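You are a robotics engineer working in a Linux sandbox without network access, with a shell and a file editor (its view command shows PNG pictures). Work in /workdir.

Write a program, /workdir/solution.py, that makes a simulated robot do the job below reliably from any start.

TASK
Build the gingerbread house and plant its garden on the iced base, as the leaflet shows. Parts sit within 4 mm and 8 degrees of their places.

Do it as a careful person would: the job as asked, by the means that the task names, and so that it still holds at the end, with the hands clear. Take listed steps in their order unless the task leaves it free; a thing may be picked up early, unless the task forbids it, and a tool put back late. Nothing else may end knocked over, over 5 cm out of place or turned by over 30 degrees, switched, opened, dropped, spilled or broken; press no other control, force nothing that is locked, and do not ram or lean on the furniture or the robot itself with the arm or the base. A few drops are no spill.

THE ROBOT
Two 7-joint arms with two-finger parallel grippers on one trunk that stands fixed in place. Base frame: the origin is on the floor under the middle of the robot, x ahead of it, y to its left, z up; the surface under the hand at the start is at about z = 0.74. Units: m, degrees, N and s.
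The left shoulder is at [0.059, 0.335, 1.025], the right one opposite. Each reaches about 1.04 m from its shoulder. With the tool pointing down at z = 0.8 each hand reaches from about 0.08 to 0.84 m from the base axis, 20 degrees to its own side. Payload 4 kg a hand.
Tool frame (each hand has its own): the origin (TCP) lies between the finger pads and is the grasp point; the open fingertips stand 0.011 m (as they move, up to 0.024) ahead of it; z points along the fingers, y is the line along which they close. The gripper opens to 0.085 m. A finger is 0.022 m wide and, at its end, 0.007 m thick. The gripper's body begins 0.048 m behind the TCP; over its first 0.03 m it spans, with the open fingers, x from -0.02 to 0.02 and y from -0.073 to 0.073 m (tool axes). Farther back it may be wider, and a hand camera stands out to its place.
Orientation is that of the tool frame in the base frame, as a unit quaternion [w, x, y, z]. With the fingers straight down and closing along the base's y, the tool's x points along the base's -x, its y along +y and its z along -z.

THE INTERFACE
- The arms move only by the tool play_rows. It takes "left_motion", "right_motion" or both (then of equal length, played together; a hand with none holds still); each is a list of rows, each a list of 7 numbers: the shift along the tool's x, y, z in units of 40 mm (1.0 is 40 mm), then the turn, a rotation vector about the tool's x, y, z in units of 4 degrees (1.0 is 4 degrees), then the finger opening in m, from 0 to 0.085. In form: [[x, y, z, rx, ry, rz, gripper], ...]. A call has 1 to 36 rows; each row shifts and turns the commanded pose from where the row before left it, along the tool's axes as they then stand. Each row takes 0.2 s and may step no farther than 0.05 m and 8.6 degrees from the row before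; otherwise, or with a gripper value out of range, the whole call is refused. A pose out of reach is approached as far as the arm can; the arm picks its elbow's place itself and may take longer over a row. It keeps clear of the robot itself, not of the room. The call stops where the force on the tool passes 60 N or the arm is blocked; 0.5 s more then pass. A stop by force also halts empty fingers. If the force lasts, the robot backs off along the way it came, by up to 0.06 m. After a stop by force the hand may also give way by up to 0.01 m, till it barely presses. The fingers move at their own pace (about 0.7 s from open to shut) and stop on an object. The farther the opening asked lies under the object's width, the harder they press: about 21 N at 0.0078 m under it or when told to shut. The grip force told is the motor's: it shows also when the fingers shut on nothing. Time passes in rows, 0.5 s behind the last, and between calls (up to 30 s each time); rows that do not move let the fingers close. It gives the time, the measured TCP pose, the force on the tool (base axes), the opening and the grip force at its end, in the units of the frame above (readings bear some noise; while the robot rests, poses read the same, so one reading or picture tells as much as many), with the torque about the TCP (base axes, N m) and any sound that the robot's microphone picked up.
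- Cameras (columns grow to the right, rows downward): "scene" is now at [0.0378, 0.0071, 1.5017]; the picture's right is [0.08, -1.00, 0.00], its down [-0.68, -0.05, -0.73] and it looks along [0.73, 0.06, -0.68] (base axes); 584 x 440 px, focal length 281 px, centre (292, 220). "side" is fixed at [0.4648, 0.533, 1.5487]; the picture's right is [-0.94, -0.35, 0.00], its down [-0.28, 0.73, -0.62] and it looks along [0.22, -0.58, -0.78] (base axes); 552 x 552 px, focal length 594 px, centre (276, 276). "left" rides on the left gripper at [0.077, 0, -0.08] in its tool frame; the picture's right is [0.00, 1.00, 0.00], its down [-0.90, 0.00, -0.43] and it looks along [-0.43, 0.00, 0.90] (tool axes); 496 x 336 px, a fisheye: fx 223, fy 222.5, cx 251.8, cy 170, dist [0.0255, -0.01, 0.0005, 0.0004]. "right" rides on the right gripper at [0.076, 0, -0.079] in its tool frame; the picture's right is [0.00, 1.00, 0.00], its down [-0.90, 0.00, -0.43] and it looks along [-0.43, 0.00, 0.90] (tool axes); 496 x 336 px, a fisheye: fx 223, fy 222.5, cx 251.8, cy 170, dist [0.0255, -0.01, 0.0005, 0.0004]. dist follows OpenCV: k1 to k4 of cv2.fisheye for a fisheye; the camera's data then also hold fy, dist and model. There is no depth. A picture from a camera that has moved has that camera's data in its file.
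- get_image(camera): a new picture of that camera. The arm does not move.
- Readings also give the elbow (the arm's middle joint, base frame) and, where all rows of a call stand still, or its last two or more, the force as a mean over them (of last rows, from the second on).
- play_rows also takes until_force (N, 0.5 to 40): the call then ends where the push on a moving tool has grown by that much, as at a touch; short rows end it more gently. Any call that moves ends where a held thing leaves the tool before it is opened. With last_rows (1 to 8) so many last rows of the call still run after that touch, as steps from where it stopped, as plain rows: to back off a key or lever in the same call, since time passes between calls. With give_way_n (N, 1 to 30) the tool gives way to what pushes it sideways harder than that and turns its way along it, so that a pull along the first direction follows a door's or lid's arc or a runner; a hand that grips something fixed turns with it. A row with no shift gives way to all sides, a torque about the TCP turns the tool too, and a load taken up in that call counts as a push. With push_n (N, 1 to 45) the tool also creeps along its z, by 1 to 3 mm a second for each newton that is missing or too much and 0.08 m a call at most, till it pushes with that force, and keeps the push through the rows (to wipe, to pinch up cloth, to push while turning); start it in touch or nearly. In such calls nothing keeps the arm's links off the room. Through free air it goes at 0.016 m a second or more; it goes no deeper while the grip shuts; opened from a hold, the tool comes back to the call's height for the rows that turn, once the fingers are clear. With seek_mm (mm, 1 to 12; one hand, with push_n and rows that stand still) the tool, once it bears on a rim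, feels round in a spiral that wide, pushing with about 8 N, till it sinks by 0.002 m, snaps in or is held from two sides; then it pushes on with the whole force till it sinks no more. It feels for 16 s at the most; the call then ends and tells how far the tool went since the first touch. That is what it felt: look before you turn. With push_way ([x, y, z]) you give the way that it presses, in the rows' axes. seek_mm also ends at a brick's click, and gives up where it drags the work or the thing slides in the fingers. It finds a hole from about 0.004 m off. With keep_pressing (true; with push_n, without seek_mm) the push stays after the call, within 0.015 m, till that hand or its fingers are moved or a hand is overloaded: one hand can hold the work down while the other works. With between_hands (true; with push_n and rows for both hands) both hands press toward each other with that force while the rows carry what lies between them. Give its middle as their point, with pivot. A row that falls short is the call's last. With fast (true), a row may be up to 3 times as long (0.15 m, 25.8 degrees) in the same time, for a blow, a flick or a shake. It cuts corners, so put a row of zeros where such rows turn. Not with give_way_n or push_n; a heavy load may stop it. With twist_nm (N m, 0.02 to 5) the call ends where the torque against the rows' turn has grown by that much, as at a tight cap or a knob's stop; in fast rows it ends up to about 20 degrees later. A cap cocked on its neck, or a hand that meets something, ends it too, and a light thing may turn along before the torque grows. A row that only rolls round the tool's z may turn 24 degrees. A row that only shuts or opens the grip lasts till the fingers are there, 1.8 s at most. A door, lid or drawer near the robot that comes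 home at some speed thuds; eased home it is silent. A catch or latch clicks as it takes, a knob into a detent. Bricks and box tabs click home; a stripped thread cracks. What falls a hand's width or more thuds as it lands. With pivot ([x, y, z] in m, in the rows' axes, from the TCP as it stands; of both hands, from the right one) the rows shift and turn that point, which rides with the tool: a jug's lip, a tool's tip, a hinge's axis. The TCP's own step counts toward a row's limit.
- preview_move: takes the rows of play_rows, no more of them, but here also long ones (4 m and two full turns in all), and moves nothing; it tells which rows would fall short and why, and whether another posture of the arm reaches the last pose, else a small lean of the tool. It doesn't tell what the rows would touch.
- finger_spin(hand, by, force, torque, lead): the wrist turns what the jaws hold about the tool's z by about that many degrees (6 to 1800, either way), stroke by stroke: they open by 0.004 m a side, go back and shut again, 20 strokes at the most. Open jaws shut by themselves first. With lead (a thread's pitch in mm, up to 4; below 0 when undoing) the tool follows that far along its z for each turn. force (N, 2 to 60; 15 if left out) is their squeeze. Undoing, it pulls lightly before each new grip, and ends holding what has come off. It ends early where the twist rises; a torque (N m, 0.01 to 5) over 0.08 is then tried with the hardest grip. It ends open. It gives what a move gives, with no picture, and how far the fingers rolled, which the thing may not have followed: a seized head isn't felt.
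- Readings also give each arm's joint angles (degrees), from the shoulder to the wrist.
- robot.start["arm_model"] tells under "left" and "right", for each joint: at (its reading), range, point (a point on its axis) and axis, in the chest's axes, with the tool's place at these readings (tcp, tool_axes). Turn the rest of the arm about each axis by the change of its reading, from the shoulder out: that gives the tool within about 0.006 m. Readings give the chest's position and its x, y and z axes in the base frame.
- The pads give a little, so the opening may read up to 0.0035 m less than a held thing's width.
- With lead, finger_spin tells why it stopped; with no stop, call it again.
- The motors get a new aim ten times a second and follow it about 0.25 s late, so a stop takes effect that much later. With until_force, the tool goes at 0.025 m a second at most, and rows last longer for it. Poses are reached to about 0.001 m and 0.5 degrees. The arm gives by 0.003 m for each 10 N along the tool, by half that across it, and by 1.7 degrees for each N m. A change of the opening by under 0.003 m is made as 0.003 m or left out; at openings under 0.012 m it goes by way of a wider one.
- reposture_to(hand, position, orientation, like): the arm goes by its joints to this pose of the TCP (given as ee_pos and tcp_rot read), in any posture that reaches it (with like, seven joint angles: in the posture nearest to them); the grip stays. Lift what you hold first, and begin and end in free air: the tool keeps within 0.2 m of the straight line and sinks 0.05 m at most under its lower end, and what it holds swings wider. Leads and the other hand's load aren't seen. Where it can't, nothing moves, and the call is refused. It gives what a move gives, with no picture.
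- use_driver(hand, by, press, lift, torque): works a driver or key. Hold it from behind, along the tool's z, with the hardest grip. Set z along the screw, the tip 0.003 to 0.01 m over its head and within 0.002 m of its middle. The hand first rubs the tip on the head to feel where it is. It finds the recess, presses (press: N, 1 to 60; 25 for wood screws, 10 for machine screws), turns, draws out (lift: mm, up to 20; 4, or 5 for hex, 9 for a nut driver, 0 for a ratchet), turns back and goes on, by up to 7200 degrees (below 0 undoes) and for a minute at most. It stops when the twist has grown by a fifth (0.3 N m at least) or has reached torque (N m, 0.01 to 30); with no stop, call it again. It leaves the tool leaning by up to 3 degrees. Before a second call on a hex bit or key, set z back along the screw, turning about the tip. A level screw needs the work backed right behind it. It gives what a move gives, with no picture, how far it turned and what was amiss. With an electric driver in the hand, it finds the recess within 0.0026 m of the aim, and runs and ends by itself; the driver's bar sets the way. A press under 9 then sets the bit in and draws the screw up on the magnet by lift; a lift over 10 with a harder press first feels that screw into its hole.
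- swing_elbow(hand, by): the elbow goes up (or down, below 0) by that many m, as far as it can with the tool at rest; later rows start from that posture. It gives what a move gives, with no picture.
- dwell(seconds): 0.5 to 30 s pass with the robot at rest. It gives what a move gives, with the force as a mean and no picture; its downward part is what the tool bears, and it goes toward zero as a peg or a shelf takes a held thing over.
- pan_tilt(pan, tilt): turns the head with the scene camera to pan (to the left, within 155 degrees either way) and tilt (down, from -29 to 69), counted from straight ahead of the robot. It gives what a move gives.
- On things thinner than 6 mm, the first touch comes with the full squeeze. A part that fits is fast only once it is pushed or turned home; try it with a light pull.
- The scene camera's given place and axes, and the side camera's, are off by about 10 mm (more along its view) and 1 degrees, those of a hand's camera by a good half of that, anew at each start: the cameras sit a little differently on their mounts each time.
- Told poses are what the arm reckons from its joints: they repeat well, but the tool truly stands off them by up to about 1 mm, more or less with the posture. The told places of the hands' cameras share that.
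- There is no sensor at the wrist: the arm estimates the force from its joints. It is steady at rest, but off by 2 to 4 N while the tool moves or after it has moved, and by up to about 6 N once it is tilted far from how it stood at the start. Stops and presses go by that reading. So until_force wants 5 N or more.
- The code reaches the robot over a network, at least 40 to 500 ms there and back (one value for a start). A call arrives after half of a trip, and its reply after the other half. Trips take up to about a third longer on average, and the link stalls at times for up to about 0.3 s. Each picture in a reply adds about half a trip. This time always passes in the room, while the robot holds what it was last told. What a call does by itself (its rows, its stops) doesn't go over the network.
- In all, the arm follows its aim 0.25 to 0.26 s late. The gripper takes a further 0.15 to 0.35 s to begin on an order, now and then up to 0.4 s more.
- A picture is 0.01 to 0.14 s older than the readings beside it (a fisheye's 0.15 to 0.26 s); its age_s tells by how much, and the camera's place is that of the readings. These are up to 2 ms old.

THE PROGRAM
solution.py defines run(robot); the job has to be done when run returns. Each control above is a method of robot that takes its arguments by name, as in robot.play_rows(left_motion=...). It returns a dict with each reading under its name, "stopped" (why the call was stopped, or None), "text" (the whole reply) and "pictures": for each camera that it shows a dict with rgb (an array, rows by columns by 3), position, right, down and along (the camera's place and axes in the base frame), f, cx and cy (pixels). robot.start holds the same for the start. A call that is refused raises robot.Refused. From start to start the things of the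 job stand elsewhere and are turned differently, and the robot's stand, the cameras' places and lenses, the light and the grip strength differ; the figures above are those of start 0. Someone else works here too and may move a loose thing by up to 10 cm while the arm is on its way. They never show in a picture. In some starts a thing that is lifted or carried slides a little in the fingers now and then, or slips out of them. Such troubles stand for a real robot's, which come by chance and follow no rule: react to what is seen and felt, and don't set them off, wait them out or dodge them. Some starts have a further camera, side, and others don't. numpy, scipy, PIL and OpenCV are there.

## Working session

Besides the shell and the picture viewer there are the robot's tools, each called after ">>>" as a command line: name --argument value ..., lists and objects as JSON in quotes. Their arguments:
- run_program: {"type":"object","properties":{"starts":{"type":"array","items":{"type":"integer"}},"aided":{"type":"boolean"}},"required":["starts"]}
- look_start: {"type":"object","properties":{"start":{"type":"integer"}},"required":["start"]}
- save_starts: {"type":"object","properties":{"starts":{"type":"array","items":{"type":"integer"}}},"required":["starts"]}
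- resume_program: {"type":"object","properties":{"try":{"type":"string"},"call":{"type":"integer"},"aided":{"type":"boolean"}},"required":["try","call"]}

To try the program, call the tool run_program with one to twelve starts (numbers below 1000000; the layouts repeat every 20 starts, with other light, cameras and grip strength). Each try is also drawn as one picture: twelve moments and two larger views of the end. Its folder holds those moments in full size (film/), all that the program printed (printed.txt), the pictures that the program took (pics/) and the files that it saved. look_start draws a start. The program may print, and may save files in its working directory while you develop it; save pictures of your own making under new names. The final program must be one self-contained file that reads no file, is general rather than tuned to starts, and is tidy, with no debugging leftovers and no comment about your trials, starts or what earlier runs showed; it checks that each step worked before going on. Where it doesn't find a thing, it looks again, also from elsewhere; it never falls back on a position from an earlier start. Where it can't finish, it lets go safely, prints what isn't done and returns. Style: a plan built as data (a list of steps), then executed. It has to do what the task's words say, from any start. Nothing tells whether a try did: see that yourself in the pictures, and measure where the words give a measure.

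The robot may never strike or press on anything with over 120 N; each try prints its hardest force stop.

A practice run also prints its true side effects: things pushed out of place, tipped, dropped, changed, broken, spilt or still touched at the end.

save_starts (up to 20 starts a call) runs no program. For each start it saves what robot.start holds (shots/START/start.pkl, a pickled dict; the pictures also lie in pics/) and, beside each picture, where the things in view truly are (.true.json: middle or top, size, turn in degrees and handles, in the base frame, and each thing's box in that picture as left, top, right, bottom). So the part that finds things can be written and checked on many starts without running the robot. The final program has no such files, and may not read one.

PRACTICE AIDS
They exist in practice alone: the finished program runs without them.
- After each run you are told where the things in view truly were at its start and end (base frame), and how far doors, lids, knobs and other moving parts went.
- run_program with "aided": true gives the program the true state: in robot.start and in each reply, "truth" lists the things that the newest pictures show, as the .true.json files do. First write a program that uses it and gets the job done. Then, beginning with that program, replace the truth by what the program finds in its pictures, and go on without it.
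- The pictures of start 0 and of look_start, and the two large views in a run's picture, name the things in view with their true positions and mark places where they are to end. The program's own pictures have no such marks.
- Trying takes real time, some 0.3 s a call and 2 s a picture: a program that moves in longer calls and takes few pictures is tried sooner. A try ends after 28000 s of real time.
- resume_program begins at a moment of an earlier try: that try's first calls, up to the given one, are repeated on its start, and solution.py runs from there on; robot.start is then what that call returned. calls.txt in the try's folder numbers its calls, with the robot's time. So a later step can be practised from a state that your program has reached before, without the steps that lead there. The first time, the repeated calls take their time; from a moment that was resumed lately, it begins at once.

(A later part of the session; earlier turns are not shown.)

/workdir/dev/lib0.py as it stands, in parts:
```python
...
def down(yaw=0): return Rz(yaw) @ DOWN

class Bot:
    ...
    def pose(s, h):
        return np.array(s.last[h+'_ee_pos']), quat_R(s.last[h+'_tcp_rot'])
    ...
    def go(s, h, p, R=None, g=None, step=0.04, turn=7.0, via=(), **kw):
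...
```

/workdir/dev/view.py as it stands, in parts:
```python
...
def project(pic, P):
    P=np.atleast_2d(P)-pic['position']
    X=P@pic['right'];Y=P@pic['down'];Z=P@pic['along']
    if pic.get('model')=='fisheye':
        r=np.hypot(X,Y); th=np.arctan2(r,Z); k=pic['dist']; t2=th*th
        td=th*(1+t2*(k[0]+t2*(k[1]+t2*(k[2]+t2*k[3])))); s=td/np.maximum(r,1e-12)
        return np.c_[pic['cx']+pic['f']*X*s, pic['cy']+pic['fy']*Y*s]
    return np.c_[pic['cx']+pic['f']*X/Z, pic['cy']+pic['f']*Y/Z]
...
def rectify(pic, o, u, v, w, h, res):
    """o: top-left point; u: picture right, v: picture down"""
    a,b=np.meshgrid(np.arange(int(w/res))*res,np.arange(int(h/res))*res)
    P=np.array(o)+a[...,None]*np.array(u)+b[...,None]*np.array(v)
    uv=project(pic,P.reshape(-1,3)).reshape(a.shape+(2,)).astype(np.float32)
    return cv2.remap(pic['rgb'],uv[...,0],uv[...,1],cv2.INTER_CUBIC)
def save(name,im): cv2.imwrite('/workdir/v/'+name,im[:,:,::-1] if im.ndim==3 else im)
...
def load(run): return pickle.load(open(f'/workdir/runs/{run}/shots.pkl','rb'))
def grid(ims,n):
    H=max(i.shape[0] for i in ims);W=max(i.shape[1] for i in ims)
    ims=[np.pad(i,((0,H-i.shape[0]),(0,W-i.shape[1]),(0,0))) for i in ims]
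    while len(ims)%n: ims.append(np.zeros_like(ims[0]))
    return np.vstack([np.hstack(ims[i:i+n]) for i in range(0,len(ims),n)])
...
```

View /workdir/v/a.png

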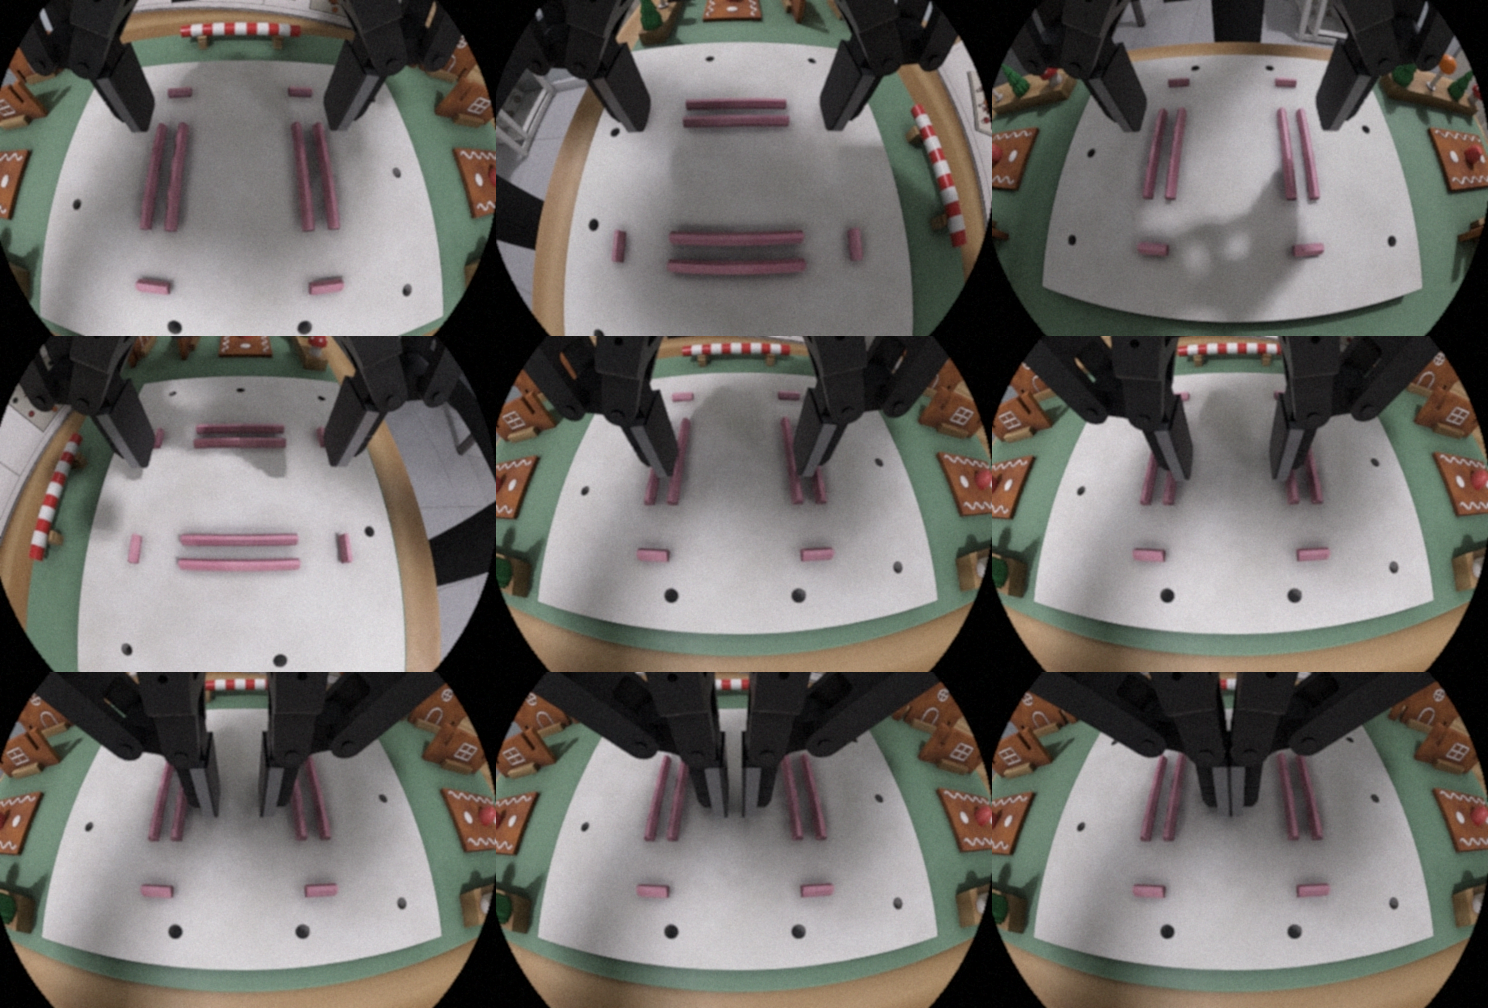

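```bash
cd /workdir/dev; python3 -c "
from view import *
S=load('004_start3')
for i in list(range(0,18,1))+list(range(32,52)):
    s=S[i]['state'];h=S[i]['cam']; print(i,s[h+'_joint angles'],s[h+'_elbow'],[v for k,v in s.items() if 'allow' in k and h in k], [k for k in s if not any(k.startswith(x) for x in ('left_','right_','chest','head','time','stopped')) and 'allow' not in k])
"
```

```text
0 [26.3, 67.6, -17.7, 19.5, 16.4, 93.8, 147.9] [0.4109, 0.163, 1.187] [[30.0, -330.0]] []
1 [25.3, 68.8, -17.7, 28.2, 16.6, 84.2, 146.4] [0.4161, 0.1681, 1.1791] [[30.0, -330.0]] []
2 [24.6, 69.9, -17.7, 33.1, 16.8, 78.2, 145.7] [0.421, 0.1709, 1.171] [[30.0, -340.0]] []
3 [10.8, 61.1, -29.0, 49.1, 7.5, 64.6, 153.5] [0.422, 0.2678, 1.231] [[30.0, -350.0]] []
4 [29.7, 51.9, -8.9, 64.1, 24.0, 50.1, 132.3] [0.35, 0.171, 1.285] [[50.0, -350.0]] []
5 [27.7, 77.9, -12.6, 2.5, 10.3, 103.5, 151.4] [0.427, 0.1439, 1.1141] [[20.0, -320.0]] []
6 [26.1, 64.2, -7.6, 33.4, 6.7, 82.7, 104.8] [0.4021, 0.1681, 1.209] [[80.0, -290.0]] []
7 [28.1, 59.1, -0.8, 36.8, 0.7, 84.2, 61.3] [0.381, 0.165, 1.2411] [[120.0, -250.0]] []
8 [27.9, 61.4, -1.1, 42.7, 1.0, 76.0, 61.2] [0.3891, 0.162, 1.2261] [[120.0, -250.0]] []
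9 [27.8, 63.6, -1.3, 45.5, 1.3, 70.9, 61.5] [0.3958, 0.1589, 1.2123] [[130.0, -260.0]] []
10 [14.3, 55.0, -13.0, 58.2, -9.2, 60.5, 72.9] [0.395, 0.2509, 1.2669] [[130.0, -270.0]] []
11 [36.3, 47.4, 6.4, 72.9, 8.2, 43.1, 51.9] [0.3129, 0.151, 1.3089] [[150.0, -270.0]] []
12 [32.3, 62.2, 9.2, 37.2, -8.1, 80.8, 18.5] [0.3781, 0.1349, 1.2202] [[170.0, -200.0]] []
13 [33.9, 62.8, 15.9, 36.5, -14.5, 82.1, -24.6] [0.3741, 0.125, 1.2151] [[210.0, -160.0]] []
14 [35.3, 64.9, 17.5, 41.6, -15.9, 75.0, -23.7] [0.375, 0.1139, 1.2021] [[220.0, -160.0]] []
15 [36.4, 63.0, 24.4, 37.3, -21.8, 82.4, -66.3] [0.3659, 0.112, 1.2129] [[260.0, -110.0]] []
16 [38.1, 63.6, 30.7, 37.4, -27.5, 83.4, -109.9] [0.3619, 0.102, 1.2092] [[300.0, -70.0]] []
17 [38.6, 66.0, 29.9, 41.9, -28.0, 76.9, -108.7] [0.365, 0.0941, 1.1931] [[310.0, -70.0]] []
32 [19.0, 69.4, -54.4, 25.2, 49.9, 94.9, 140.6] [0.4328, -0.2099, 1.1779] [[320.0, -30.0]] []
33 [15.7, 72.3, -56.2, 33.7, 52.1, 87.5, 136.8] [0.4468, -0.2299, 1.1582] [[330.0, -40.0]] []
34 [15.5, 74.8, -54.8, 35.7, 52.6, 83.7, 135.8] [0.4521, -0.2299, 1.1401] [[330.0, -40.0]] []
35 [-0.1, 70.0, -65.1, 51.1, 44.4, 70.9, 138.0] [0.453, -0.3399, 1.174] [[350.0, -40.0]] []
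36 [10.6, 59.3, -50.1, 66.9, 62.8, 62.3, 114.1] [0.414, -0.2711, 1.244] [[350.0, -60.0]] []
37 [25.5, 78.9, -52.9, 3.1, 49.2, 105.1, 151.4] [0.4351, -0.16, 1.1111] [[320.0, -20.0]] []
38 [16.4, 80.4, -96.0, 30.6, 90.0, 101.3, 174.9] [0.4601, -0.225, 1.1009] [[350.0, 0.0]] []
39 [16.6, 81.4, -100.1, 30.7, 94.1, 102.6, 175.3] [0.4611, -0.2241, 1.0938] [[350.0, 0.0]] []
40 [16.0, 80.6, -96.4, 31.5, 90.4, 101.3, 175.5] [0.4611, -0.228, 1.1] [[350.0, 0.0]] []
41 [15.6, 80.7, -96.4, 32.3, 90.2, 101.3, 175.5] [0.462, -0.2309, 1.0991] [[350.0, 0.0]] []
42 [14.5, 80.8, -96.6, 34.6, 90.0, 100.6, 175.4] [0.464, -0.238, 1.0981] [[350.0, 0.0]] []
43 [13.9, 80.8, -96.6, 36.2, 90.1, 100.2, 175.3] [0.465, -0.242, 1.099] [[350.0, 0.0]] []
44 [14.1, 81.9, -100.9, 36.3, 94.2, 101.9, 175.8] [0.466, -0.2409, 1.0901] [[350.0, 0.0]] []
45 [14.0, 81.9, -100.9, 36.7, 94.1, 101.9, 175.5] [0.4669, -0.2419, 1.09] [[350.0, 0.0]] []
46 [13.5, 82.0, -100.8, 38.0, 94.2, 101.5, 175.2] [0.4671, -0.245, 1.089] [[350.0, 0.0]] []
47 [13.4, 82.0, -100.8, 38.4, 94.1, 101.5, 175.4] [0.4681, -0.246, 1.089] [[350.0, 0.0]] []
48 [12.4, 81.8, -101.2, 39.8, 93.1, 103.3, 37.2] [0.4689, -0.254, 1.0909] [[210.0, -130.0]] []
49 [11.3, 86.2, -100.6, 43.6, 95.3, 100.1, 35.1] [0.4741, -0.2609, 1.059] [[210.0, -140.0]] []
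50 [48.2, 79.3, 101.7, 42.2, -91.3, 105.3, -175.1] [0.3461, -0.0301, 1.0971] [[0.0, -350.0]] []
51 [48.2, 79.3, 101.6, 42.2, -91.3, 105.3, -175.1] [0.3461, -0.0301, 1.0971] [[0.0, -350.0]] []
```

```bash
cd /workdir/dev; cat > ba1.py <<'EOF'
from view import *
from scipy.spatial.transform import Rotation as Rot
from scipy.optimize import least_squares
S=load('004_start3')
H0=np.array([[0.713,0.087],[0.633,0.087],[0.713,-0.107],[0.653,-0.107],[0.583,-0.100],[0.575,0.02],[0.575,-0.04]])
def corr(pic,x):
    M=np.array([pic['right'],pic['down'],pic['along']]).T
    u,_,vt=np.linalg.svd(M);M=u@vt
    q=dict(pic); q['position']=pic['position']+M@x[:3]; N=M@Rot.from_rotvec(x[3:6]).as_matrix()
    q['right'],q['down'],q['along']=N.T; return q
def holes(pic,H,z):
    out=[]
    for k,h in enumerate(H):
        uv=project(pic,[*h,z])[0]
        if not(10<uv[0]<486 and 8<uv[1]<328): continue
        res=0.0002;w=0.03
        im=rectify(pic,[h[0]+w/2,h[1]+w/2,z],[0,-1,0],[-1,0,0],w,w,res).astype(float).mean(2)
        bg=np.percentile(im,70)
        m=(im<bg*0.68).astype(np.uint8)
        n,l,st,c=cv2.connectedComponentsWithStats(m)
        for j in range(1,n):
            x,y,ww,hh,a=st[j]
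            if 22<ww<45 and 22<hh<45 and a>0.68*ww*hh and x>0 and y>0 and x+ww<149 and y+hh<149:
                P=[h[0]+w/2-c[j][1]*res,h[1]+w/2-c[j][0]*res,z]
                out.append((k,project(pic,P)[0],2*np.sqrt(a/np.pi)*res)); break
    return out
if __name__=='__main__':
  for cam,idx in (('left',list(range(0,24))),('right',list(range(32,56)))):
    obs=[(i,k,uv,d) for i in idx for k,uv,d in holes(S[i],H0,0.763)]
    print(len(obs),np.median([o[3] for o in obs]))
    def f(x):
        H=x[7:].reshape(-1,2);P={i:corr(S[i],x[:6]) for i in idx}
        return np.concatenate([project(P[i],[*H[k],x[6]])[0]-uv for i,k,uv,d in obs])
    r=least_squares(f,np.r_[np.zeros(6),0.763,H0.ravel()],loss='soft_l1',f_scale=0.5,x_scale=0.001)
    x=r.x; print(cam,np.round(x[:3]*1000,2),np.round(np.degrees(x[3:6]),2),x[6],np.sqrt(np.mean(r.fun**2)))
    print(np.round((x[7:].reshape(-1,2)-[0.653,-0.01])*1000,2).tolist())
    e=r.fun.reshape(-1,2)
    print([ (i,np.round(np.mean([e[j] for j,o in enumerate(obs) if o[0]==i],0),2).tolist()) for i in idx if any(o[0]==i for o in obs)])
    np.save(f'cal3_{cam}.npy',x)
EOF
python3 ba1.py
```

```text
70 0.007061142643505311
left [-1.83  6.58 13.12] [-0.53  0.01  0.42] 0.7639588351734323 0.18755341429904607
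[[60.11, 96.01], [-19.61, 96.46], [59.46, -97.43], [-0.35, -96.9], [-70.49, -89.93], [-77.75, 30.04], [-77.88, -29.71]]
[(0, [0.08, -0.04]), (1, [-0.21, -0.01]), (2, [-0.28, 0.19]), (3, [0.11, -0.03]), (4, [-0.06, -0.29]), (5, [-0.1, 0.19]), (6, [-0.04, -0.04]), (7, [-0.14, 0.34]), (8, [0.08, 0.03]), (9, [0.02, -0.26]), (10, [0.01, 0.01]), (11, [-0.24, 0.04]), (12, [0.18, 0.13]), (13, [0.31, 0.09]), (14, [-0.06, 0.26]), (15, [-0.17, -0.12]), (16, [0.23, -0.22]), (17, [0.15, -0.0]), (18, [-0.05, -0.03]), (19, [-0.07, -0.0]), (20, [-0.02, -0.02]), (21, [-0.04, 0.0]), (22, [-0.06, -0.04]), (23, [-0.05, -0.03])]
147 0.006560144557252416
right [ 3.91  4.19 -5.66] [0.02 0.23 0.36] 0.7646466068532275 0.17101613720958914
[[59.38, 96.19], [-20.21, 96.15], [59.34, -96.84], [-0.22, -96.84], [-69.77, -89.83], [-77.79, 29.41], [-77.73, -30.28]]
[(32, [-0.08, 0.01]), (33, [-0.04, 0.17]), (34, [-0.21, -0.14]), (35, [-0.16, 0.08]), (36, [0.25, 0.34]), (37, [-0.03, 0.08]), (38, [-0.01, -0.01]), (39, [-0.31, -0.14]), (40, [0.11, 0.2]), (41, [-0.22, 0.02]), (42, [-0.15, -0.11]), (43, [-0.03, -0.1]), (44, [-0.07, -0.08]), (45, [0.21, -0.0]), (46, [-0.01, 0.1]), (47, [0.0, 0.23]), (48, [0.03, 0.07]), (49, [-0.01, -0.02]), (50, [0.11, -0.07]), (51, [0.14, -0.1]), (52, [0.13, -0.08]), (53, [0.14, -0.09]), (54, [0.13, -0.09]), (55, [0.08, -0.1])]
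```

```bash
cd /workdir/dev; cat > g1.py <<'EOF'
from ba1 import *
cal={c:np.load(f'cal3_{c}.npy') for c in ('left','right')}
P=[corr(s,cal[s['cam']][:6]) for s in S]
def gam(im,g=0.6):
    return (255*(im/255.)**g).astype(np.uint8)
def ticks(im,res,u0,v0,du=1,dv=-1,step=10):
    im=im.copy();H,W=im.shape[:2]
    for t in range(-200,200,step):
        x=int(round((t-u0)*du/res)); y=int(round((t-v0)*dv/res))
        ov=im.copy()
        if 0<=x<W: cv2.line(ov,(x,0),(x,H),(0,255,255),1); cv2.putText(im,str(t),(x+2,12),0,0.4,(255,255,0),1)
        if 0<=y<H: cv2.line(ov,(0,y),(W,y),(0,255,255),1); cv2.putText(im,str(t),(2,y-2),0,0.4,(255,255,0),1)
        im=cv2.addWeighted(im,0.7,ov,0.3,0)
    return im
if __name__=='__main__':
    res=0.00016
    ims=[]
    for i,x,y in ((25,0.720,0.235),(24,0.720,0.235),(28,0.790,0.235),(27,0.790,0.235)):
        top=0.06 if x<0.75 else 0.095
        im=gam(rectify(P[i],[x,y+0.072,0.748+top],[0,-1,0],[0,0,-1],0.144,top+0.005,res))
        ims.append(ticks(im,res*1000,-72,top*1000))
    save('a.png',np.vstack([np.hstack(ims[:2]),np.hstack(ims[2:])]))
EOF
python3 g1.py
```

```text
(no output)
```

View /workdir/v/a.png

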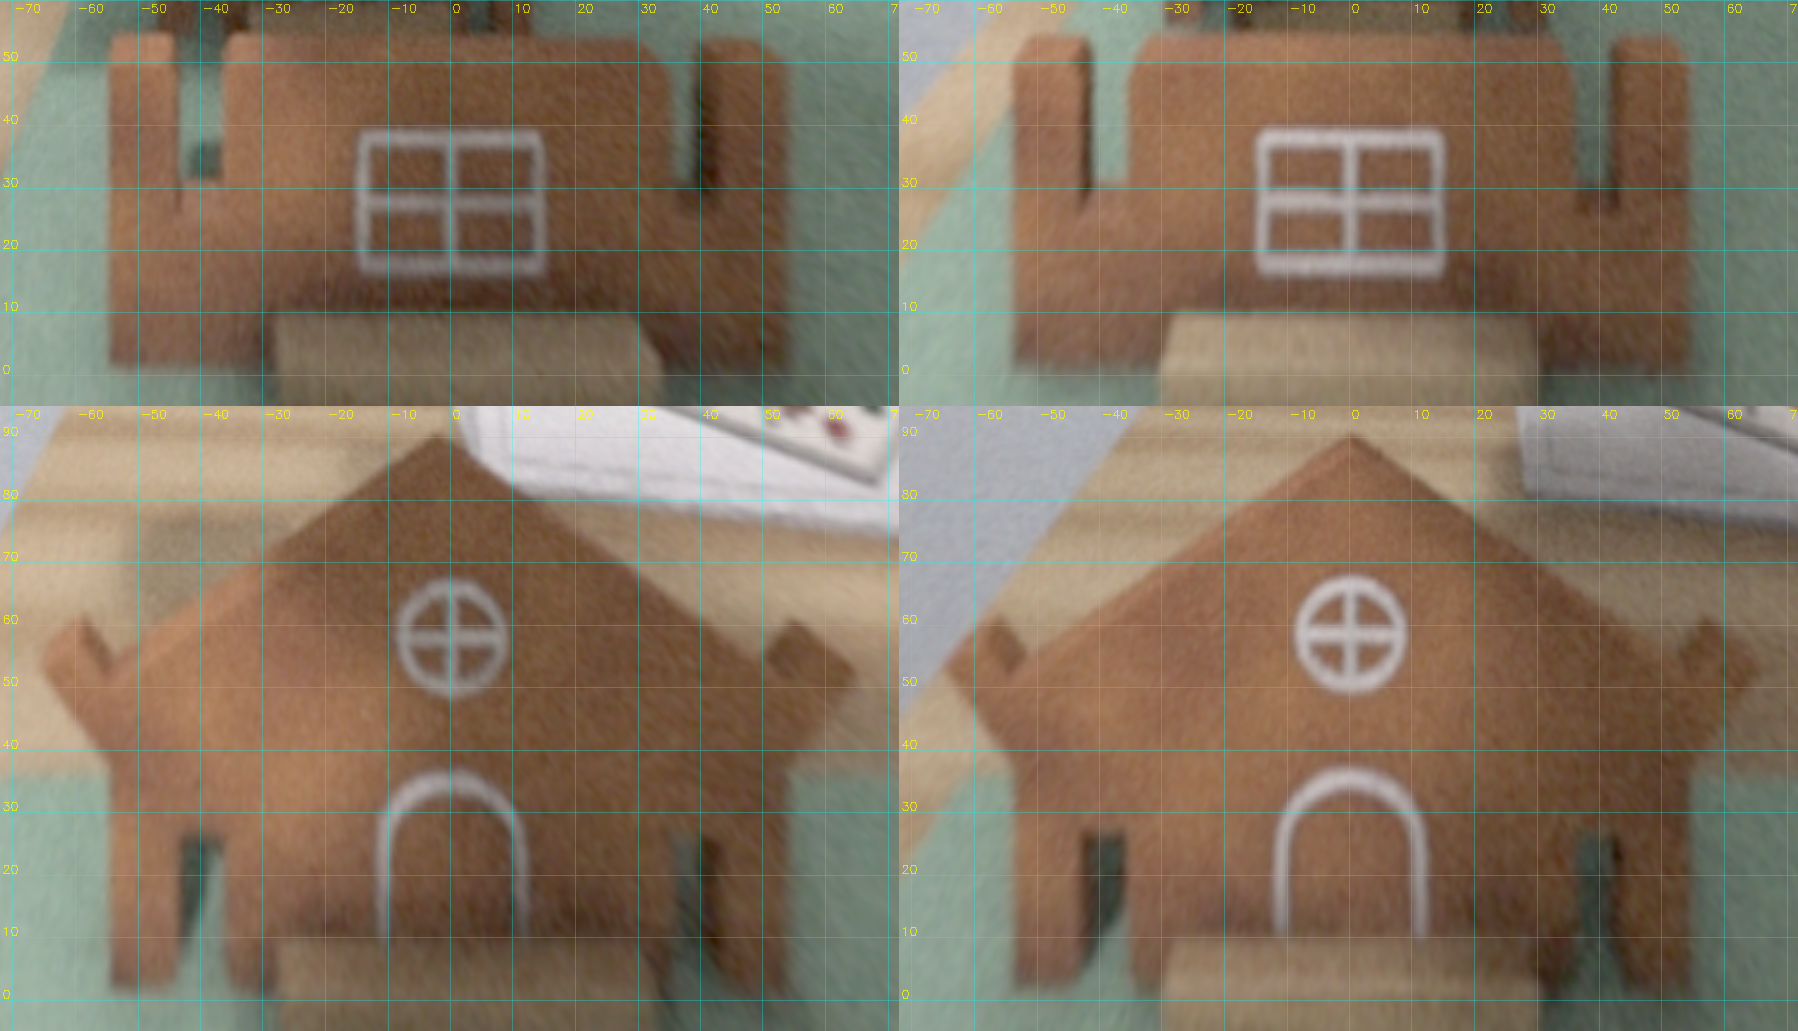

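```bash
cd /workdir/dev; cat > g2.py <<'EOF'
from g1 import *
res=0.00016
ims=[]
# garden pieces on plane x=0.568
for i,y in ((30,0.275),(31,0.18)):
    im=gam(rectify(P[i],[0.568,y+0.05,0.818],[0,-1,0],[0,0,-1],0.1,0.075,res)); ims.append(ticks(im,res*1000,-50,70))
im=gam(rectify(P[25],[0.648,0.235+0.03,0.788],[0,-1,0],[0,0,-1],0.06,0.075,res)); ims.append(ticks(im,res*1000,-30,40))
row=[]
for i,z in ((17,0.767),(2,0.767)):
    im=gam(rectify(P[i],[0.653+0.07,-0.01+0.06,z],[-1,0,0],[0,-1,0],0.14,0.12,res/1.1*1.25)); row.append(ticks(im,res/1.1*1250,70,60,-1,-1))
save('a.png',grid([np.hstack(ims),np.hstack(row)],1))
EOF
python3 g2.py
```

```text
(no output)
```

View /workdir/v/a.png

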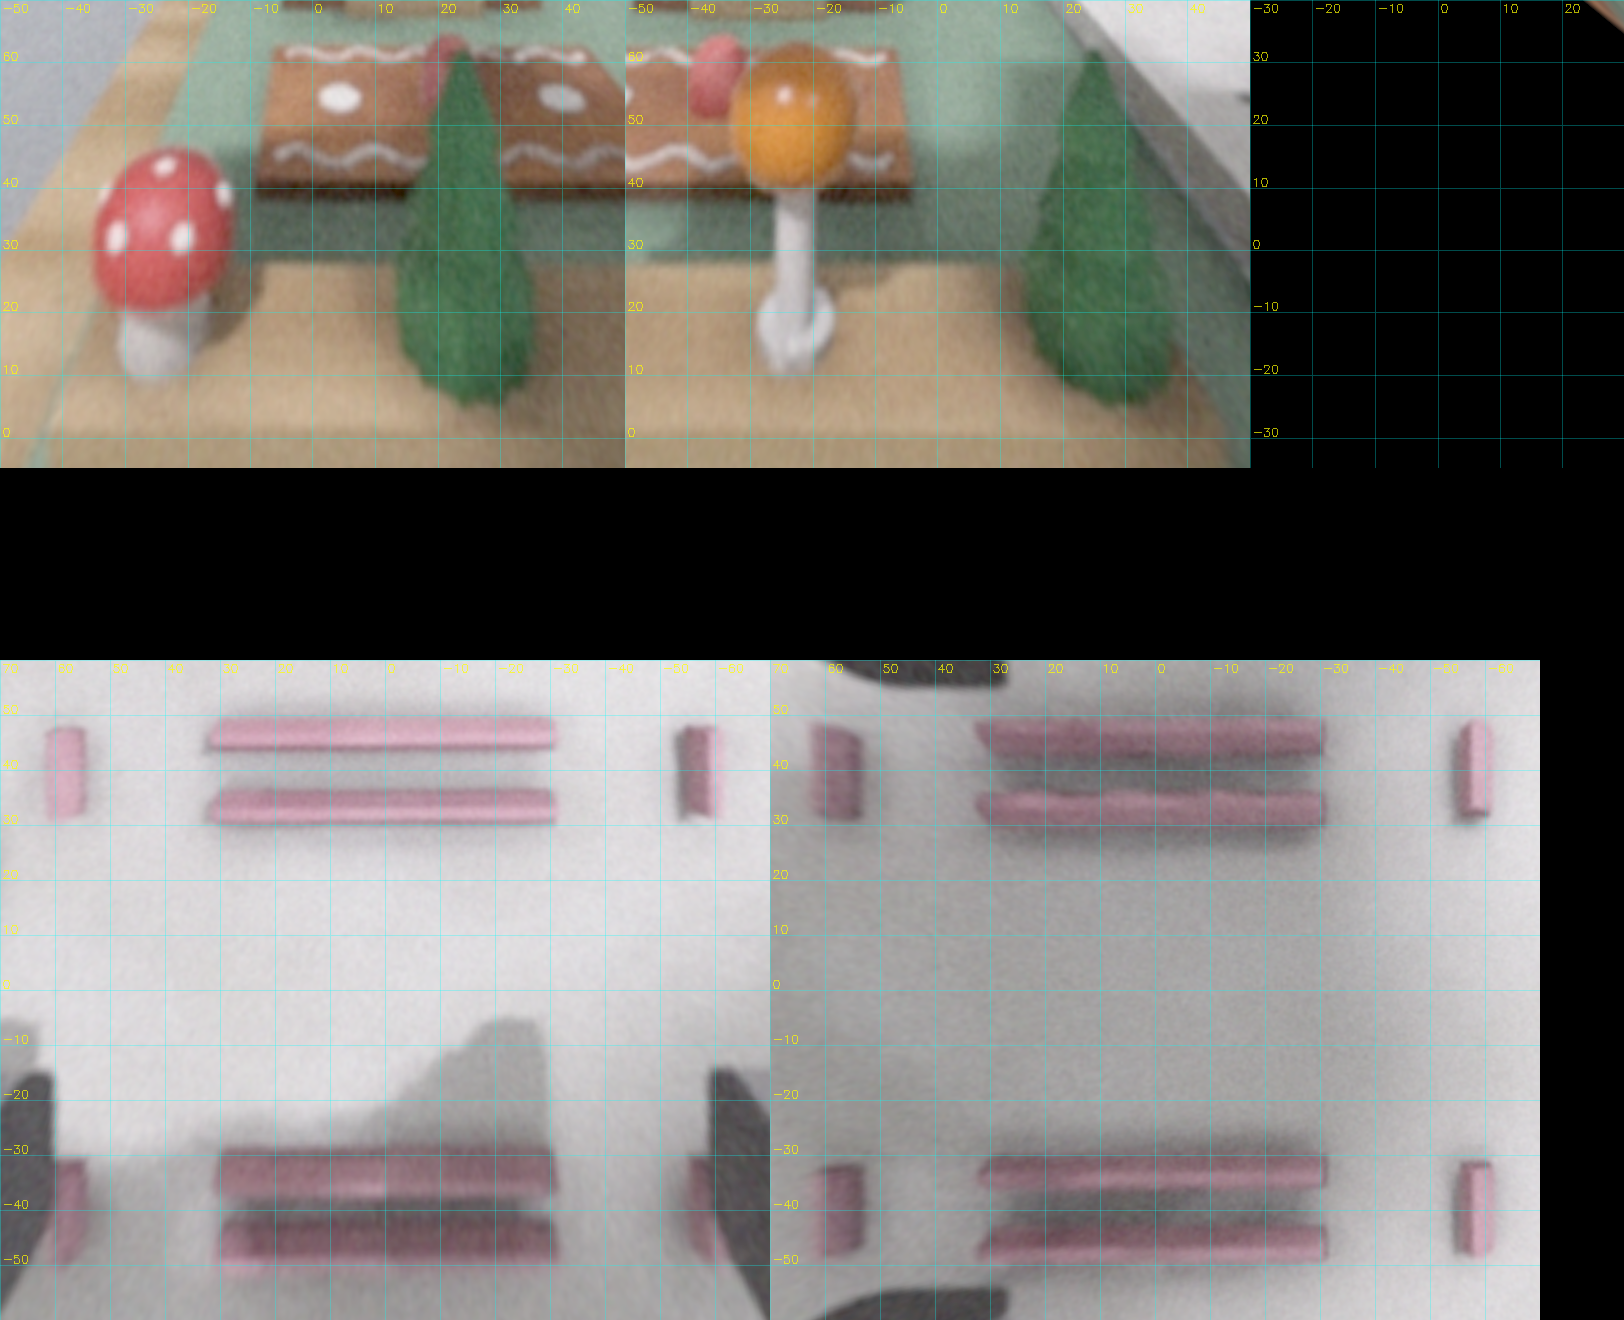

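```bash
cd /workdir; cat > dev/e4.py <<'EOF'
def run(robot):
    b = Bot(robot)
    b.go('right',[0.45,-0.4,1.05],down(0))
    h='left'
    T=np.array([0.653,0.03,0.85]); R=down(0)
    def show(tag):
        q,Q=b.pose(h); print(tag, b.last['time'], np.round((q-T)*1000,1), np.round(np.degrees(Rot.from_matrix(Q@R.T).as_rotvec()),2), b.last[h+'_ft_force'])
    def row(d,n=1):
        b.last=robot.play_rows(left_motion=[[*map(float,R.T@np.array(d)/40/n),0,0,0,0.085]]*n)
    b.go(h,T,R); show('arr')
    for i in range(3): row([0,0,0]); show('zero')
    b.last=robot.dwell(seconds=2); show('dwell')
    for i in range(6): row([0.3,0,0]); show('+0.3x')
    for i in range(6): row([-0.3,0,0]); show('-0.3x')
    for i in range(6): row([0,0.3,0]); show('+0.3y')
    for i in range(6): row([0,-0.3,0]); show('-0.3y')
    for i in range(4): row([0,0,-10],2); show('-10z')
    for i in range(4): row([0,0,10],2); show('+10z')
    for i in range(5):
        rows=b.rows(h,[(T,R)],0.085); b.last=robot.play_rows(left_motion=rows); show('corr')
    for k in range(3):
        b.last=robot.play_rows(left_motion=[[0,0,0.1,0,0,0,0.085]]*8,until_force=6); show('uf'); print(b.last['stopped'])
        row([0,0,32],2); show('up')
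EOF
cat dev/lib0.py dev/e4.py > solution.py
```

```text
(no output)
```

>>> run_program --starts '[1]'

```text
start 1: the program ran to its end; ended at 54 s after 49 calls; force stops 0; side effects: none; picture: runs/005_start1/film.png
truly, at the start (base frame, m): gingerbread wall middle [0.723, 0.235, 0.773], turned -90.0 degrees; gingerbread gable middle [0.793, 0.235, 0.792], turned -90.0 degrees; gingerbread roof middle [0.648, 0.235, 0.759], turned 0.0 degrees; gingerbread wall middle [0.723, -0.255, 0.773], turned -90.0 degrees; gingerbread gable middle [0.793, -0.255, 0.792], turned -90.0 degrees; gingerbread roof middle [0.648, -0.255, 0.759], turned 0.0 degrees; peppermint stick middle [0.799, -0.01, 0.764], turned 0.0 degrees; sugar tree middle [0.568, 0.155, 0.78], turned -90.0 degrees; sugar tree middle [0.568, 0.251, 0.78], turned -90.0 degrees; sugar tree middle [0.568, -0.25, 0.78], turned -90.0 degrees; orange lollipop middle [0.568, 0.203, 0.78], turned -90.0 degrees; orange lollipop middle [0.568, -0.31, 0.78], turned -90.0 degrees; red toadstool middle [0.568, 0.299, 0.771], turned -90.0 degrees; red toadstool middle [0.568, -0.19, 0.771], turned -90.0 degrees; iced base middle [0.653, -0.01, 0.759], turned -90.0 degrees; green work board middle [0.683, -0.01, 0.752], turned -90.0 degrees
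truly, at the end (base frame, m): gingerbread wall middle [0.723, 0.235, 0.773], turned -90.0 degrees; gingerbread gable middle [0.793, 0.235, 0.792], turned -90.0 degrees; gingerbread roof middle [0.648, 0.235, 0.759], turned 0.0 degrees; gingerbread wall middle [0.723, -0.255, 0.773], turned -90.0 degrees; gingerbread gable middle [0.793, -0.255, 0.792], turned -90.0 degrees; gingerbread roof middle [0.648, -0.255, 0.759], turned 0.0 degrees; peppermint stick middle [0.799, -0.01, 0.764], turned 0.0 degrees; sugar tree middle [0.568, 0.155, 0.78], turned -90.0 degrees; sugar tree middle [0.568, 0.251, 0.78], turned -90.0 degrees; sugar tree middle [0.568, -0.25, 0.78], turned -90.0 degrees; orange lollipop middle [0.568, 0.203, 0.78], turned -90.0 degrees; orange lollipop middle [0.568, -0.31, 0.78], turned -90.0 degrees; red toadstool middle [0.568, 0.299, 0.771], turned -90.0 degrees; red toadstool middle [0.568, -0.19, 0.771], turned -90.0 degrees; iced base middle [0.653, -0.01, 0.759], turned -90.0 degrees; green work board middle [0.683, -0.01, 0.752], turned -90.0 degrees
, 0.5, 0.7]
zero 8.2 [ 0.  -0.2  0.2] [0. 0. 0.] [1.4, 0.5, 0.6]
dwell 10.9 [ 0.  -0.2  0.1] [0. 0. 0.] [1.4, 0.5, 0.7]
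+0.3x 11.7 [ 0.  -0.2  0.1] [0. 0. 0.] [1.3, 0.4, 0.7]
+0.3x 12.6 [ 0.  -0.2  0.1] [0. 0. 0.] [1.5, 0.5, 0.6]
+0.3x 13.4 [1.1 0.1 0.2] [0. 0. 0.] [0.1, 0.1, 0.3]
+0.3x 14.3 [1.1 0.1 0.2] [0. 0. 0.] [-0.1, 0.3, 0.3]
+0.3x 15.1 [1.1 0.1 0.3] [0. 0. 0.] [-0.1, 0.2, 0.3]
+0.3x 16.0 [1.1 0.1 0.2] [0. 0. 0.] [-0.2, 0.2, 0.4]
-0.3x 16.8 [1.1 0.1 0.2] [0. 0. 0.] [-0.1, 0.2, 0.3]
-0.3x 17.7 [1.1 0.1 0.2] [0. 0. 0.] [-0.2, 0.4, 0.4]
-0.3x 18.6 [1.1 0.1 0.2] [0. 0. 0.] [-0.1, 0.3, 0.3]
-0.3x 19.4 [ 0.2 -0.2  0. ] [0. 0. 0.] [0.2, 1.6, 0.8]
-0.3x 20.3 [ 0.2 -0.2  0. ] [0. 0. 0.] [0.2, 1.5, 0.8]
-0.3x 21.1 [ 0.1 -0.2 -0.1] [0. 0. 0.] [0.1, 1.5, 0.7]
+0.3y 21.9 [ 0.2 -0.2 -0.1] [0. 0. 0.] [0.1, 1.6, 0.8]
+0.3y 22.8 [0.1 1.  0.2] [0. 0. 0.] [0.3, 0.6, -0.2]
+0.3y 23.7 [0.1 0.9 0.3] [0. 0. 0.] [0.3, 0.7, -0.1]
+0.3y 24.5 [0.  0.9 0.2] [0. 0. 0.] [0.4, 0.6, 0.0]
+0.3y 25.4 [0.  0.9 0.2] [0. 0. 0.] [0.4, 0.6, -0.1]
+0.3y 26.3 [-0.2  2.   0.3] [0. 0. 0.] [0.1, 0.5, -1.1]
-0.3y 27.1 [-0.2  2.   0.2] [0. 0. 0.] [0.0, 0.6, -1.1]
-0.3y 28.0 [0.  0.7 0.1] [0. 0. 0.] [-0.6, 1.0, -1.1]
-0.3y 28.9 [0.  0.8 0.1] [0. 0. 0.] [-0.5, 0.8, -1.2]
-0.3y 29.7 [0.  0.9 0.1] [0. 0. 0.] [-0.6, 0.9, -1.2]
-0.3y 30.6 [0.  0.9 0.1] [0. 0. 0.] [-0.6, 1.0, -1.1]
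-0.3y 31.4 [ 0.  -0.2  0. ] [0. 0. 0.] [0.4, 1.2, -1.1]
-10z 32.5 [-0.1 -0.3 -9.6] [0. 0. 0.] [0.0, -0.9, 0.9]
-10z 33.6 [ -0.1  -0.4 -20. ] [0. 0. 0.] [-0.6, -1.3, 1.6]
-10z 34.6 [ -0.1  -0.2 -29.9] [0. 0. 0.] [-1.5, -0.3, 0.6]
-10z 35.7 [ -0.3   0.6 -40. ] [0. 0. 0.] [0.0, -0.9, 1.6]
+10z 36.7 [ -0.3   0.2 -29.4] [0. 0. 0.] [0.4, 0.3, -1.6]
+10z 37.7 [  0.3   0.1 -19.7] [0. 0. 0.] [0.5, -0.8, 0.3]
+10z 38.8 [ 0.2  0.2 -9.5] [0. 0. 0.] [-2.0, -0.3, 0.3]
+10z 39.9 [0.1 0.4 0. ] [0. 0. 0.] [1.8, 0.1, -0.9]
corr 40.8 [ 0.3 -0.7  0.2] [0. 0. 0.] [1.4, 1.3, 0.1]
corr 41.7 [0.  0.2 0.2] [0. 0. 0.] [2.0, -1.3, 0.4]
corr 42.5 [0.  0.1 0.2] [0. 0. 0.] [2.0, -1.3, 0.5]
corr 43.4 [0.  0.1 0.2] [0. 0. 0.] [1.9, -1.2, 0.6]
corr 44.3 [0.  0.1 0.2] [0. 0. 0.] [1.9, -1.3, 0.4]
uf 46.5 [ -0.7  -0.3 -33.2] [0.   0.11 0.  ] [0.9, 1.2, 2.7]
None
up 47.6 [-0.9  0.2 -0.4] [0. 0. 0.] [1.7, -0.1, 0.1]
uf 49.8 [ -1.   -0.3 -32.7] [0.   0.11 0.  ] [-1.4, 1.6, 1.8]
None
up 50.9 [-1.   0.  -0.1] [0. 0. 0.] [-0.4, 0.5, 0.6]
uf 53.2 [ -0.8  -0.3 -32.8] [0.   0.11 0.  ] [1.4, -0.3, 0.8]
None
up 54.2 [-0.6 -0.1  0.2] [-0.11  0.    0.  ] [2.4, -0.2, 0.8]
```

```bash
cd /workdir; cat > dev/lib1.py <<'EOF'
import math, pickle, time
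import numpy as np, cv2
from scipy.spatial.transform import Rotation as Rot

def quat_R(q):
    return Rot.from_quat([q[1], q[2], q[3], q[0]]).as_matrix()
def Rx(d): return Rot.from_euler('x', d, degrees=True).as_matrix()
def Ry(d): return Rot.from_euler('y', d, degrees=True).as_matrix()
def Rz(d): return Rot.from_euler('z', d, degrees=True).as_matrix()
DOWN = np.diag([-1.0, 1.0, -1.0])
def down(yaw=0): return Rz(yaw) @ DOWN
def V(*a): return np.array(a,float)
Z=V(0,0,1)

class Bot:
    def __init__(s, robot):
        s.r = robot; s.last = robot.start; s.shots = []
        s.g = {h: min(0.085, robot.start[h+'_grip_width']) for h in ('left','right')}
        s.cmd = {h: s.pose(h) for h in ('left','right')}
    def pose(s, h):
        return np.array(s.last[h+'_ee_pos']), quat_R(s.last[h+'_tcp_rot'])
    def rows(s, h, pts, g, step=0.04, turn=7.0):
        p, R = s.cmd[h]; out = []
        for p1, R1 in pts:
            p1 = np.array(p1, float)
            rv = Rot.from_matrix(R.T @ R1).as_rotvec()
            n = max(1, int(math.ceil(max(np.linalg.norm(p1-p)/step, np.degrees(np.linalg.norm(rv))/turn)-1e-6)))
            d = (p1-p)/n; dR = Rot.from_rotvec(rv/n).as_matrix()
            for i in range(n):
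                out.append([*map(float, R.T@d/0.04), *map(float, np.degrees(rv/n)/4), float(g)])
                R = R @ dR
            p = p1
        return out
    def go(s, h, p, R=None, g=None, step=0.04, turn=8.0, via=(), tag='', **kw):
        if R is None: R = s.cmd[h][1]
        if g is None: g = s.g[h]
        s.g[h] = g
        rows = s.rows(h, list(via)+[(p, R)], g, step, turn)
        for i in range(0, len(rows), 36):
            s.last = s.r.play_rows(**{h+'_motion': rows[i:i+36]}, **kw)
            if s.last['stopped']: break
        q, Q = s.pose(h)
        s.cmd[h]=(np.array(p,float),R)
        er=np.degrees(Rot.from_matrix(Q@R.T).as_rotvec())
        if s.last['stopped'] or np.linalg.norm(q-p)>0.004 or np.linalg.norm(er)>2: s.cmd[h]=(q,Q)
        extra=[l for l in s.last['text'].split('\n') if not l.startswith(('time','left_','right_','chest','head','left joints','right joints'))]
        print(f"[{s.last['time']:.1f}] {tag} {h} {np.round(p,4)} err {np.round((q-p)*1000,1)} rot {np.round(er,1)} F {s.last[h+'_ft_force']} w {s.last[h+'_grip_width']} gf {s.last[h+'_grip_force']} stop {s.last['stopped']} {extra or ''}")
        return s.last
    def settle(s,h,p,R):
        for i in range(3):
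            q,Q=s.pose(h)
            if np.linalg.norm((q-p)[:2])<0.0004: break
            c,C=s.cmd[h]; s.cmd[h]=(c+0.7*(q-c),C)
            s.go(h,p,R,tag='settle')
    def grip(s, h, g):
        s.g[h] = g
        s.last = s.r.play_rows(**{h+'_motion': [[0,0,0,0,0,0,g]]})
        print(f"[{s.last['time']:.1f}] grip {h} {g} w {s.last[h+'_grip_width']} gf {s.last[h+'_grip_force']} F {s.last[h+'_ft_force']} pos {s.last[h+'_ee_pos']}")
        return s.last
    def shot(s, cam, tag=''):
        r = s.r.get_image(camera=cam)
        pic = r['pictures'][cam]
        rec = dict(pic); rec['tag'] = tag; rec['cam'] = cam
        rec['state'] = {k: v for k, v in s.last.items() if k not in ('pictures','text','arm_model')}
        rec['truth'] = r.get('truth')
        s.shots.append(rec)
        return r
    def dump(s): pickle.dump(s.shots, open('shots.pkl','wb'))
EOF
cat > dev/e5.py <<'EOF'
def yaw_of(R): return np.degrees(np.arctan2(-R[1,0],-R[0,0]))
def run(robot):
    b = Bot(robot)
    try: job(b)
    finally: b.dump()
def job(b):
    B=V(0.653,-0.01,0.764); SG={'left':1,'right':-1}; yaw={'left':0,'right':0}
    def travel(h,p,R,y,z=0.91,g=None):
        c,C=b.cmd[h]; sh=V(0.059,0.335*SG[h],0)
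        def lift(q):
            q=V(q[0],q[1],max(z,q[2])); d=(q-sh)[:2]; n=np.linalg.norm(d)
            if n>0.68: q[:2]=sh[:2]+d*0.68/n
            return q
        a,e=lift(c),lift(p); via=[(a,C)]
        k=int(abs(y-yaw[h])//100)
        for i in range(k):
            t=(i+1)/(k+1); via.append((a+(e-a)*t,down(yaw[h]+(y-yaw[h])*t)))
        via.append((e,R)); yaw[h]=y
        b.go(h,p,R,via=via,g=g,tag='travel')
    def park(h): travel(h,V(0.48,SG[h]*0.36,1.0),down(0),0)
    def pick(h,p,R,y,op,close,up=0.03,tag=''):
        travel(h,p+Z*0.045-V(0.004,0,0)*(p[0]>0.78),R,y,g=op); b.shot(h,tag+' above')
        b.go(h,p,R,step=0.01,tag='down'); b.settle(h,p,R)
        b.grip(h,close); b.shot(h,tag+' gripped')
        b.go(h,p+Z*up-V(0.002,0,0)*(p[0]>0.78),R,step=0.006,tag='lift'); b.shot(h,tag+' lifted')
    def place(h,p,R,y,above,op,tag='',out=None):
        travel(h,p+Z*above,R,y,z=0.94); b.settle(h,p+Z*above,R); b.shot(h,tag+' over')
        b.go(h,p-Z*0.002,R,step=0.003,until_force=6,tag='insert'); b.shot(h,tag+' in')
        b.grip(h,op); 
        c,C=b.cmd[h]; b.go(h,c+(Z if out is None else out)*0.045,C,step=0.015,tag='leave'); b.shot(h,tag+' left')
    park('left'); park('right')
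    for h in ('left','right'):
        s=SG[h]; y=-0.01+s*0.245
        pick(h,V(0.723,y,0.793),down(90*s),90*s,0.028,0,tag='wall')
        place(h,B+V(0,s*0.04,0.045),down(0),0,0.012,0.02,tag='wall'); park(h)
    for h,x in (('right',0.04),('left',-0.04)):
        s=SG[h]; y=-0.01+s*0.245; R=Rx(-12*s)@down(90*s)
        pick(h,V(0.793,y,0.748)+Ry(-3.5)@V(0,0,0.068),Ry(-3.5)@R,90*s,0.028,0,tag='gable')
        place(h,B+V(x,0,0.068),R,90*s,0.056,0.02,tag='gable'); park(h)
    for h in ('left','right'):
        s=SG[h]; y=-0.01+s*0.245
        pick(h,V(0.648,y,0.748+0.031),down(0),0,0.035,0,tag='roof')
        T=Rx(-35*s)
        place(h,B+V(0,0,0.0885)+T@V(0,s*0.0335,0.031),T@down(90*s),90*s,0.02,0.032,tag='roof',out=T@Z); park(h)
    h='right'; s=-1; R=Rx(25)@down(-90)
    off=-R[:,2]*0.0235   # from the stick's middle to the TCP
    pick(h,V(0.799,-0.01,0.764)+Ry(-10)@off,Ry(-10)@R,-90,0.026,0,tag='stick')
    place(h,B+V(0,0,0.0967)+Rz(-90)@off if False else B+V(0,0,0.0967)+Rz(90).T@off*V(-1,1,1)*V(-1,1,1),Rz(-90)@R if False else Rz(90).T@R,-180,0.02,0.026,tag='stick') if False else None
    Q=Rz(-90)
    place(h,B+V(0,0,0.0967)+Q@off,Q@R,-180,0.02,0.026,tag='stick'); park(h)
    for h,y,hole,z,kind in (('left',0.251,(60,96.5),0.7905,'tree'),('right',-0.25,(60,-97),0.7905,'tree'),('right',0.155,(0,-97),0.7905,'tree'),
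                   ('left',0.203,(-78,30),0.8,'lolly'),('right',-0.31,(-78,-30),0.8,'lolly'),('left',0.299,(-20,96.5),0.794,'toad'),('right',-0.19,(-70,-90),0.794,'toad')):
        s=SG[h]
        if kind=='lolly':
            L=DOWN.T@Ry(-15)@DOWN; R0=down(90*s)@L; R1=down(0)@L; y0,y1=90*s,0; k=0.012
        else: R0=R1=down(270*s); y0=y1=270*s; k=0
        pick(h,V(0.568,y,z)-k*R0[:,2],R0,y0,0.036,0,tag=kind)
        place(h,V(B[0]+hole[0]/1000,B[1]+hole[1]/1000,z)-k*R1[:,2],R1,y1,0.02,0.034,tag=kind)
        if y!=-0.25: park(h)
EOF
cat dev/lib1.py dev/e5.py > solution.py
```

```text
(no output)
```

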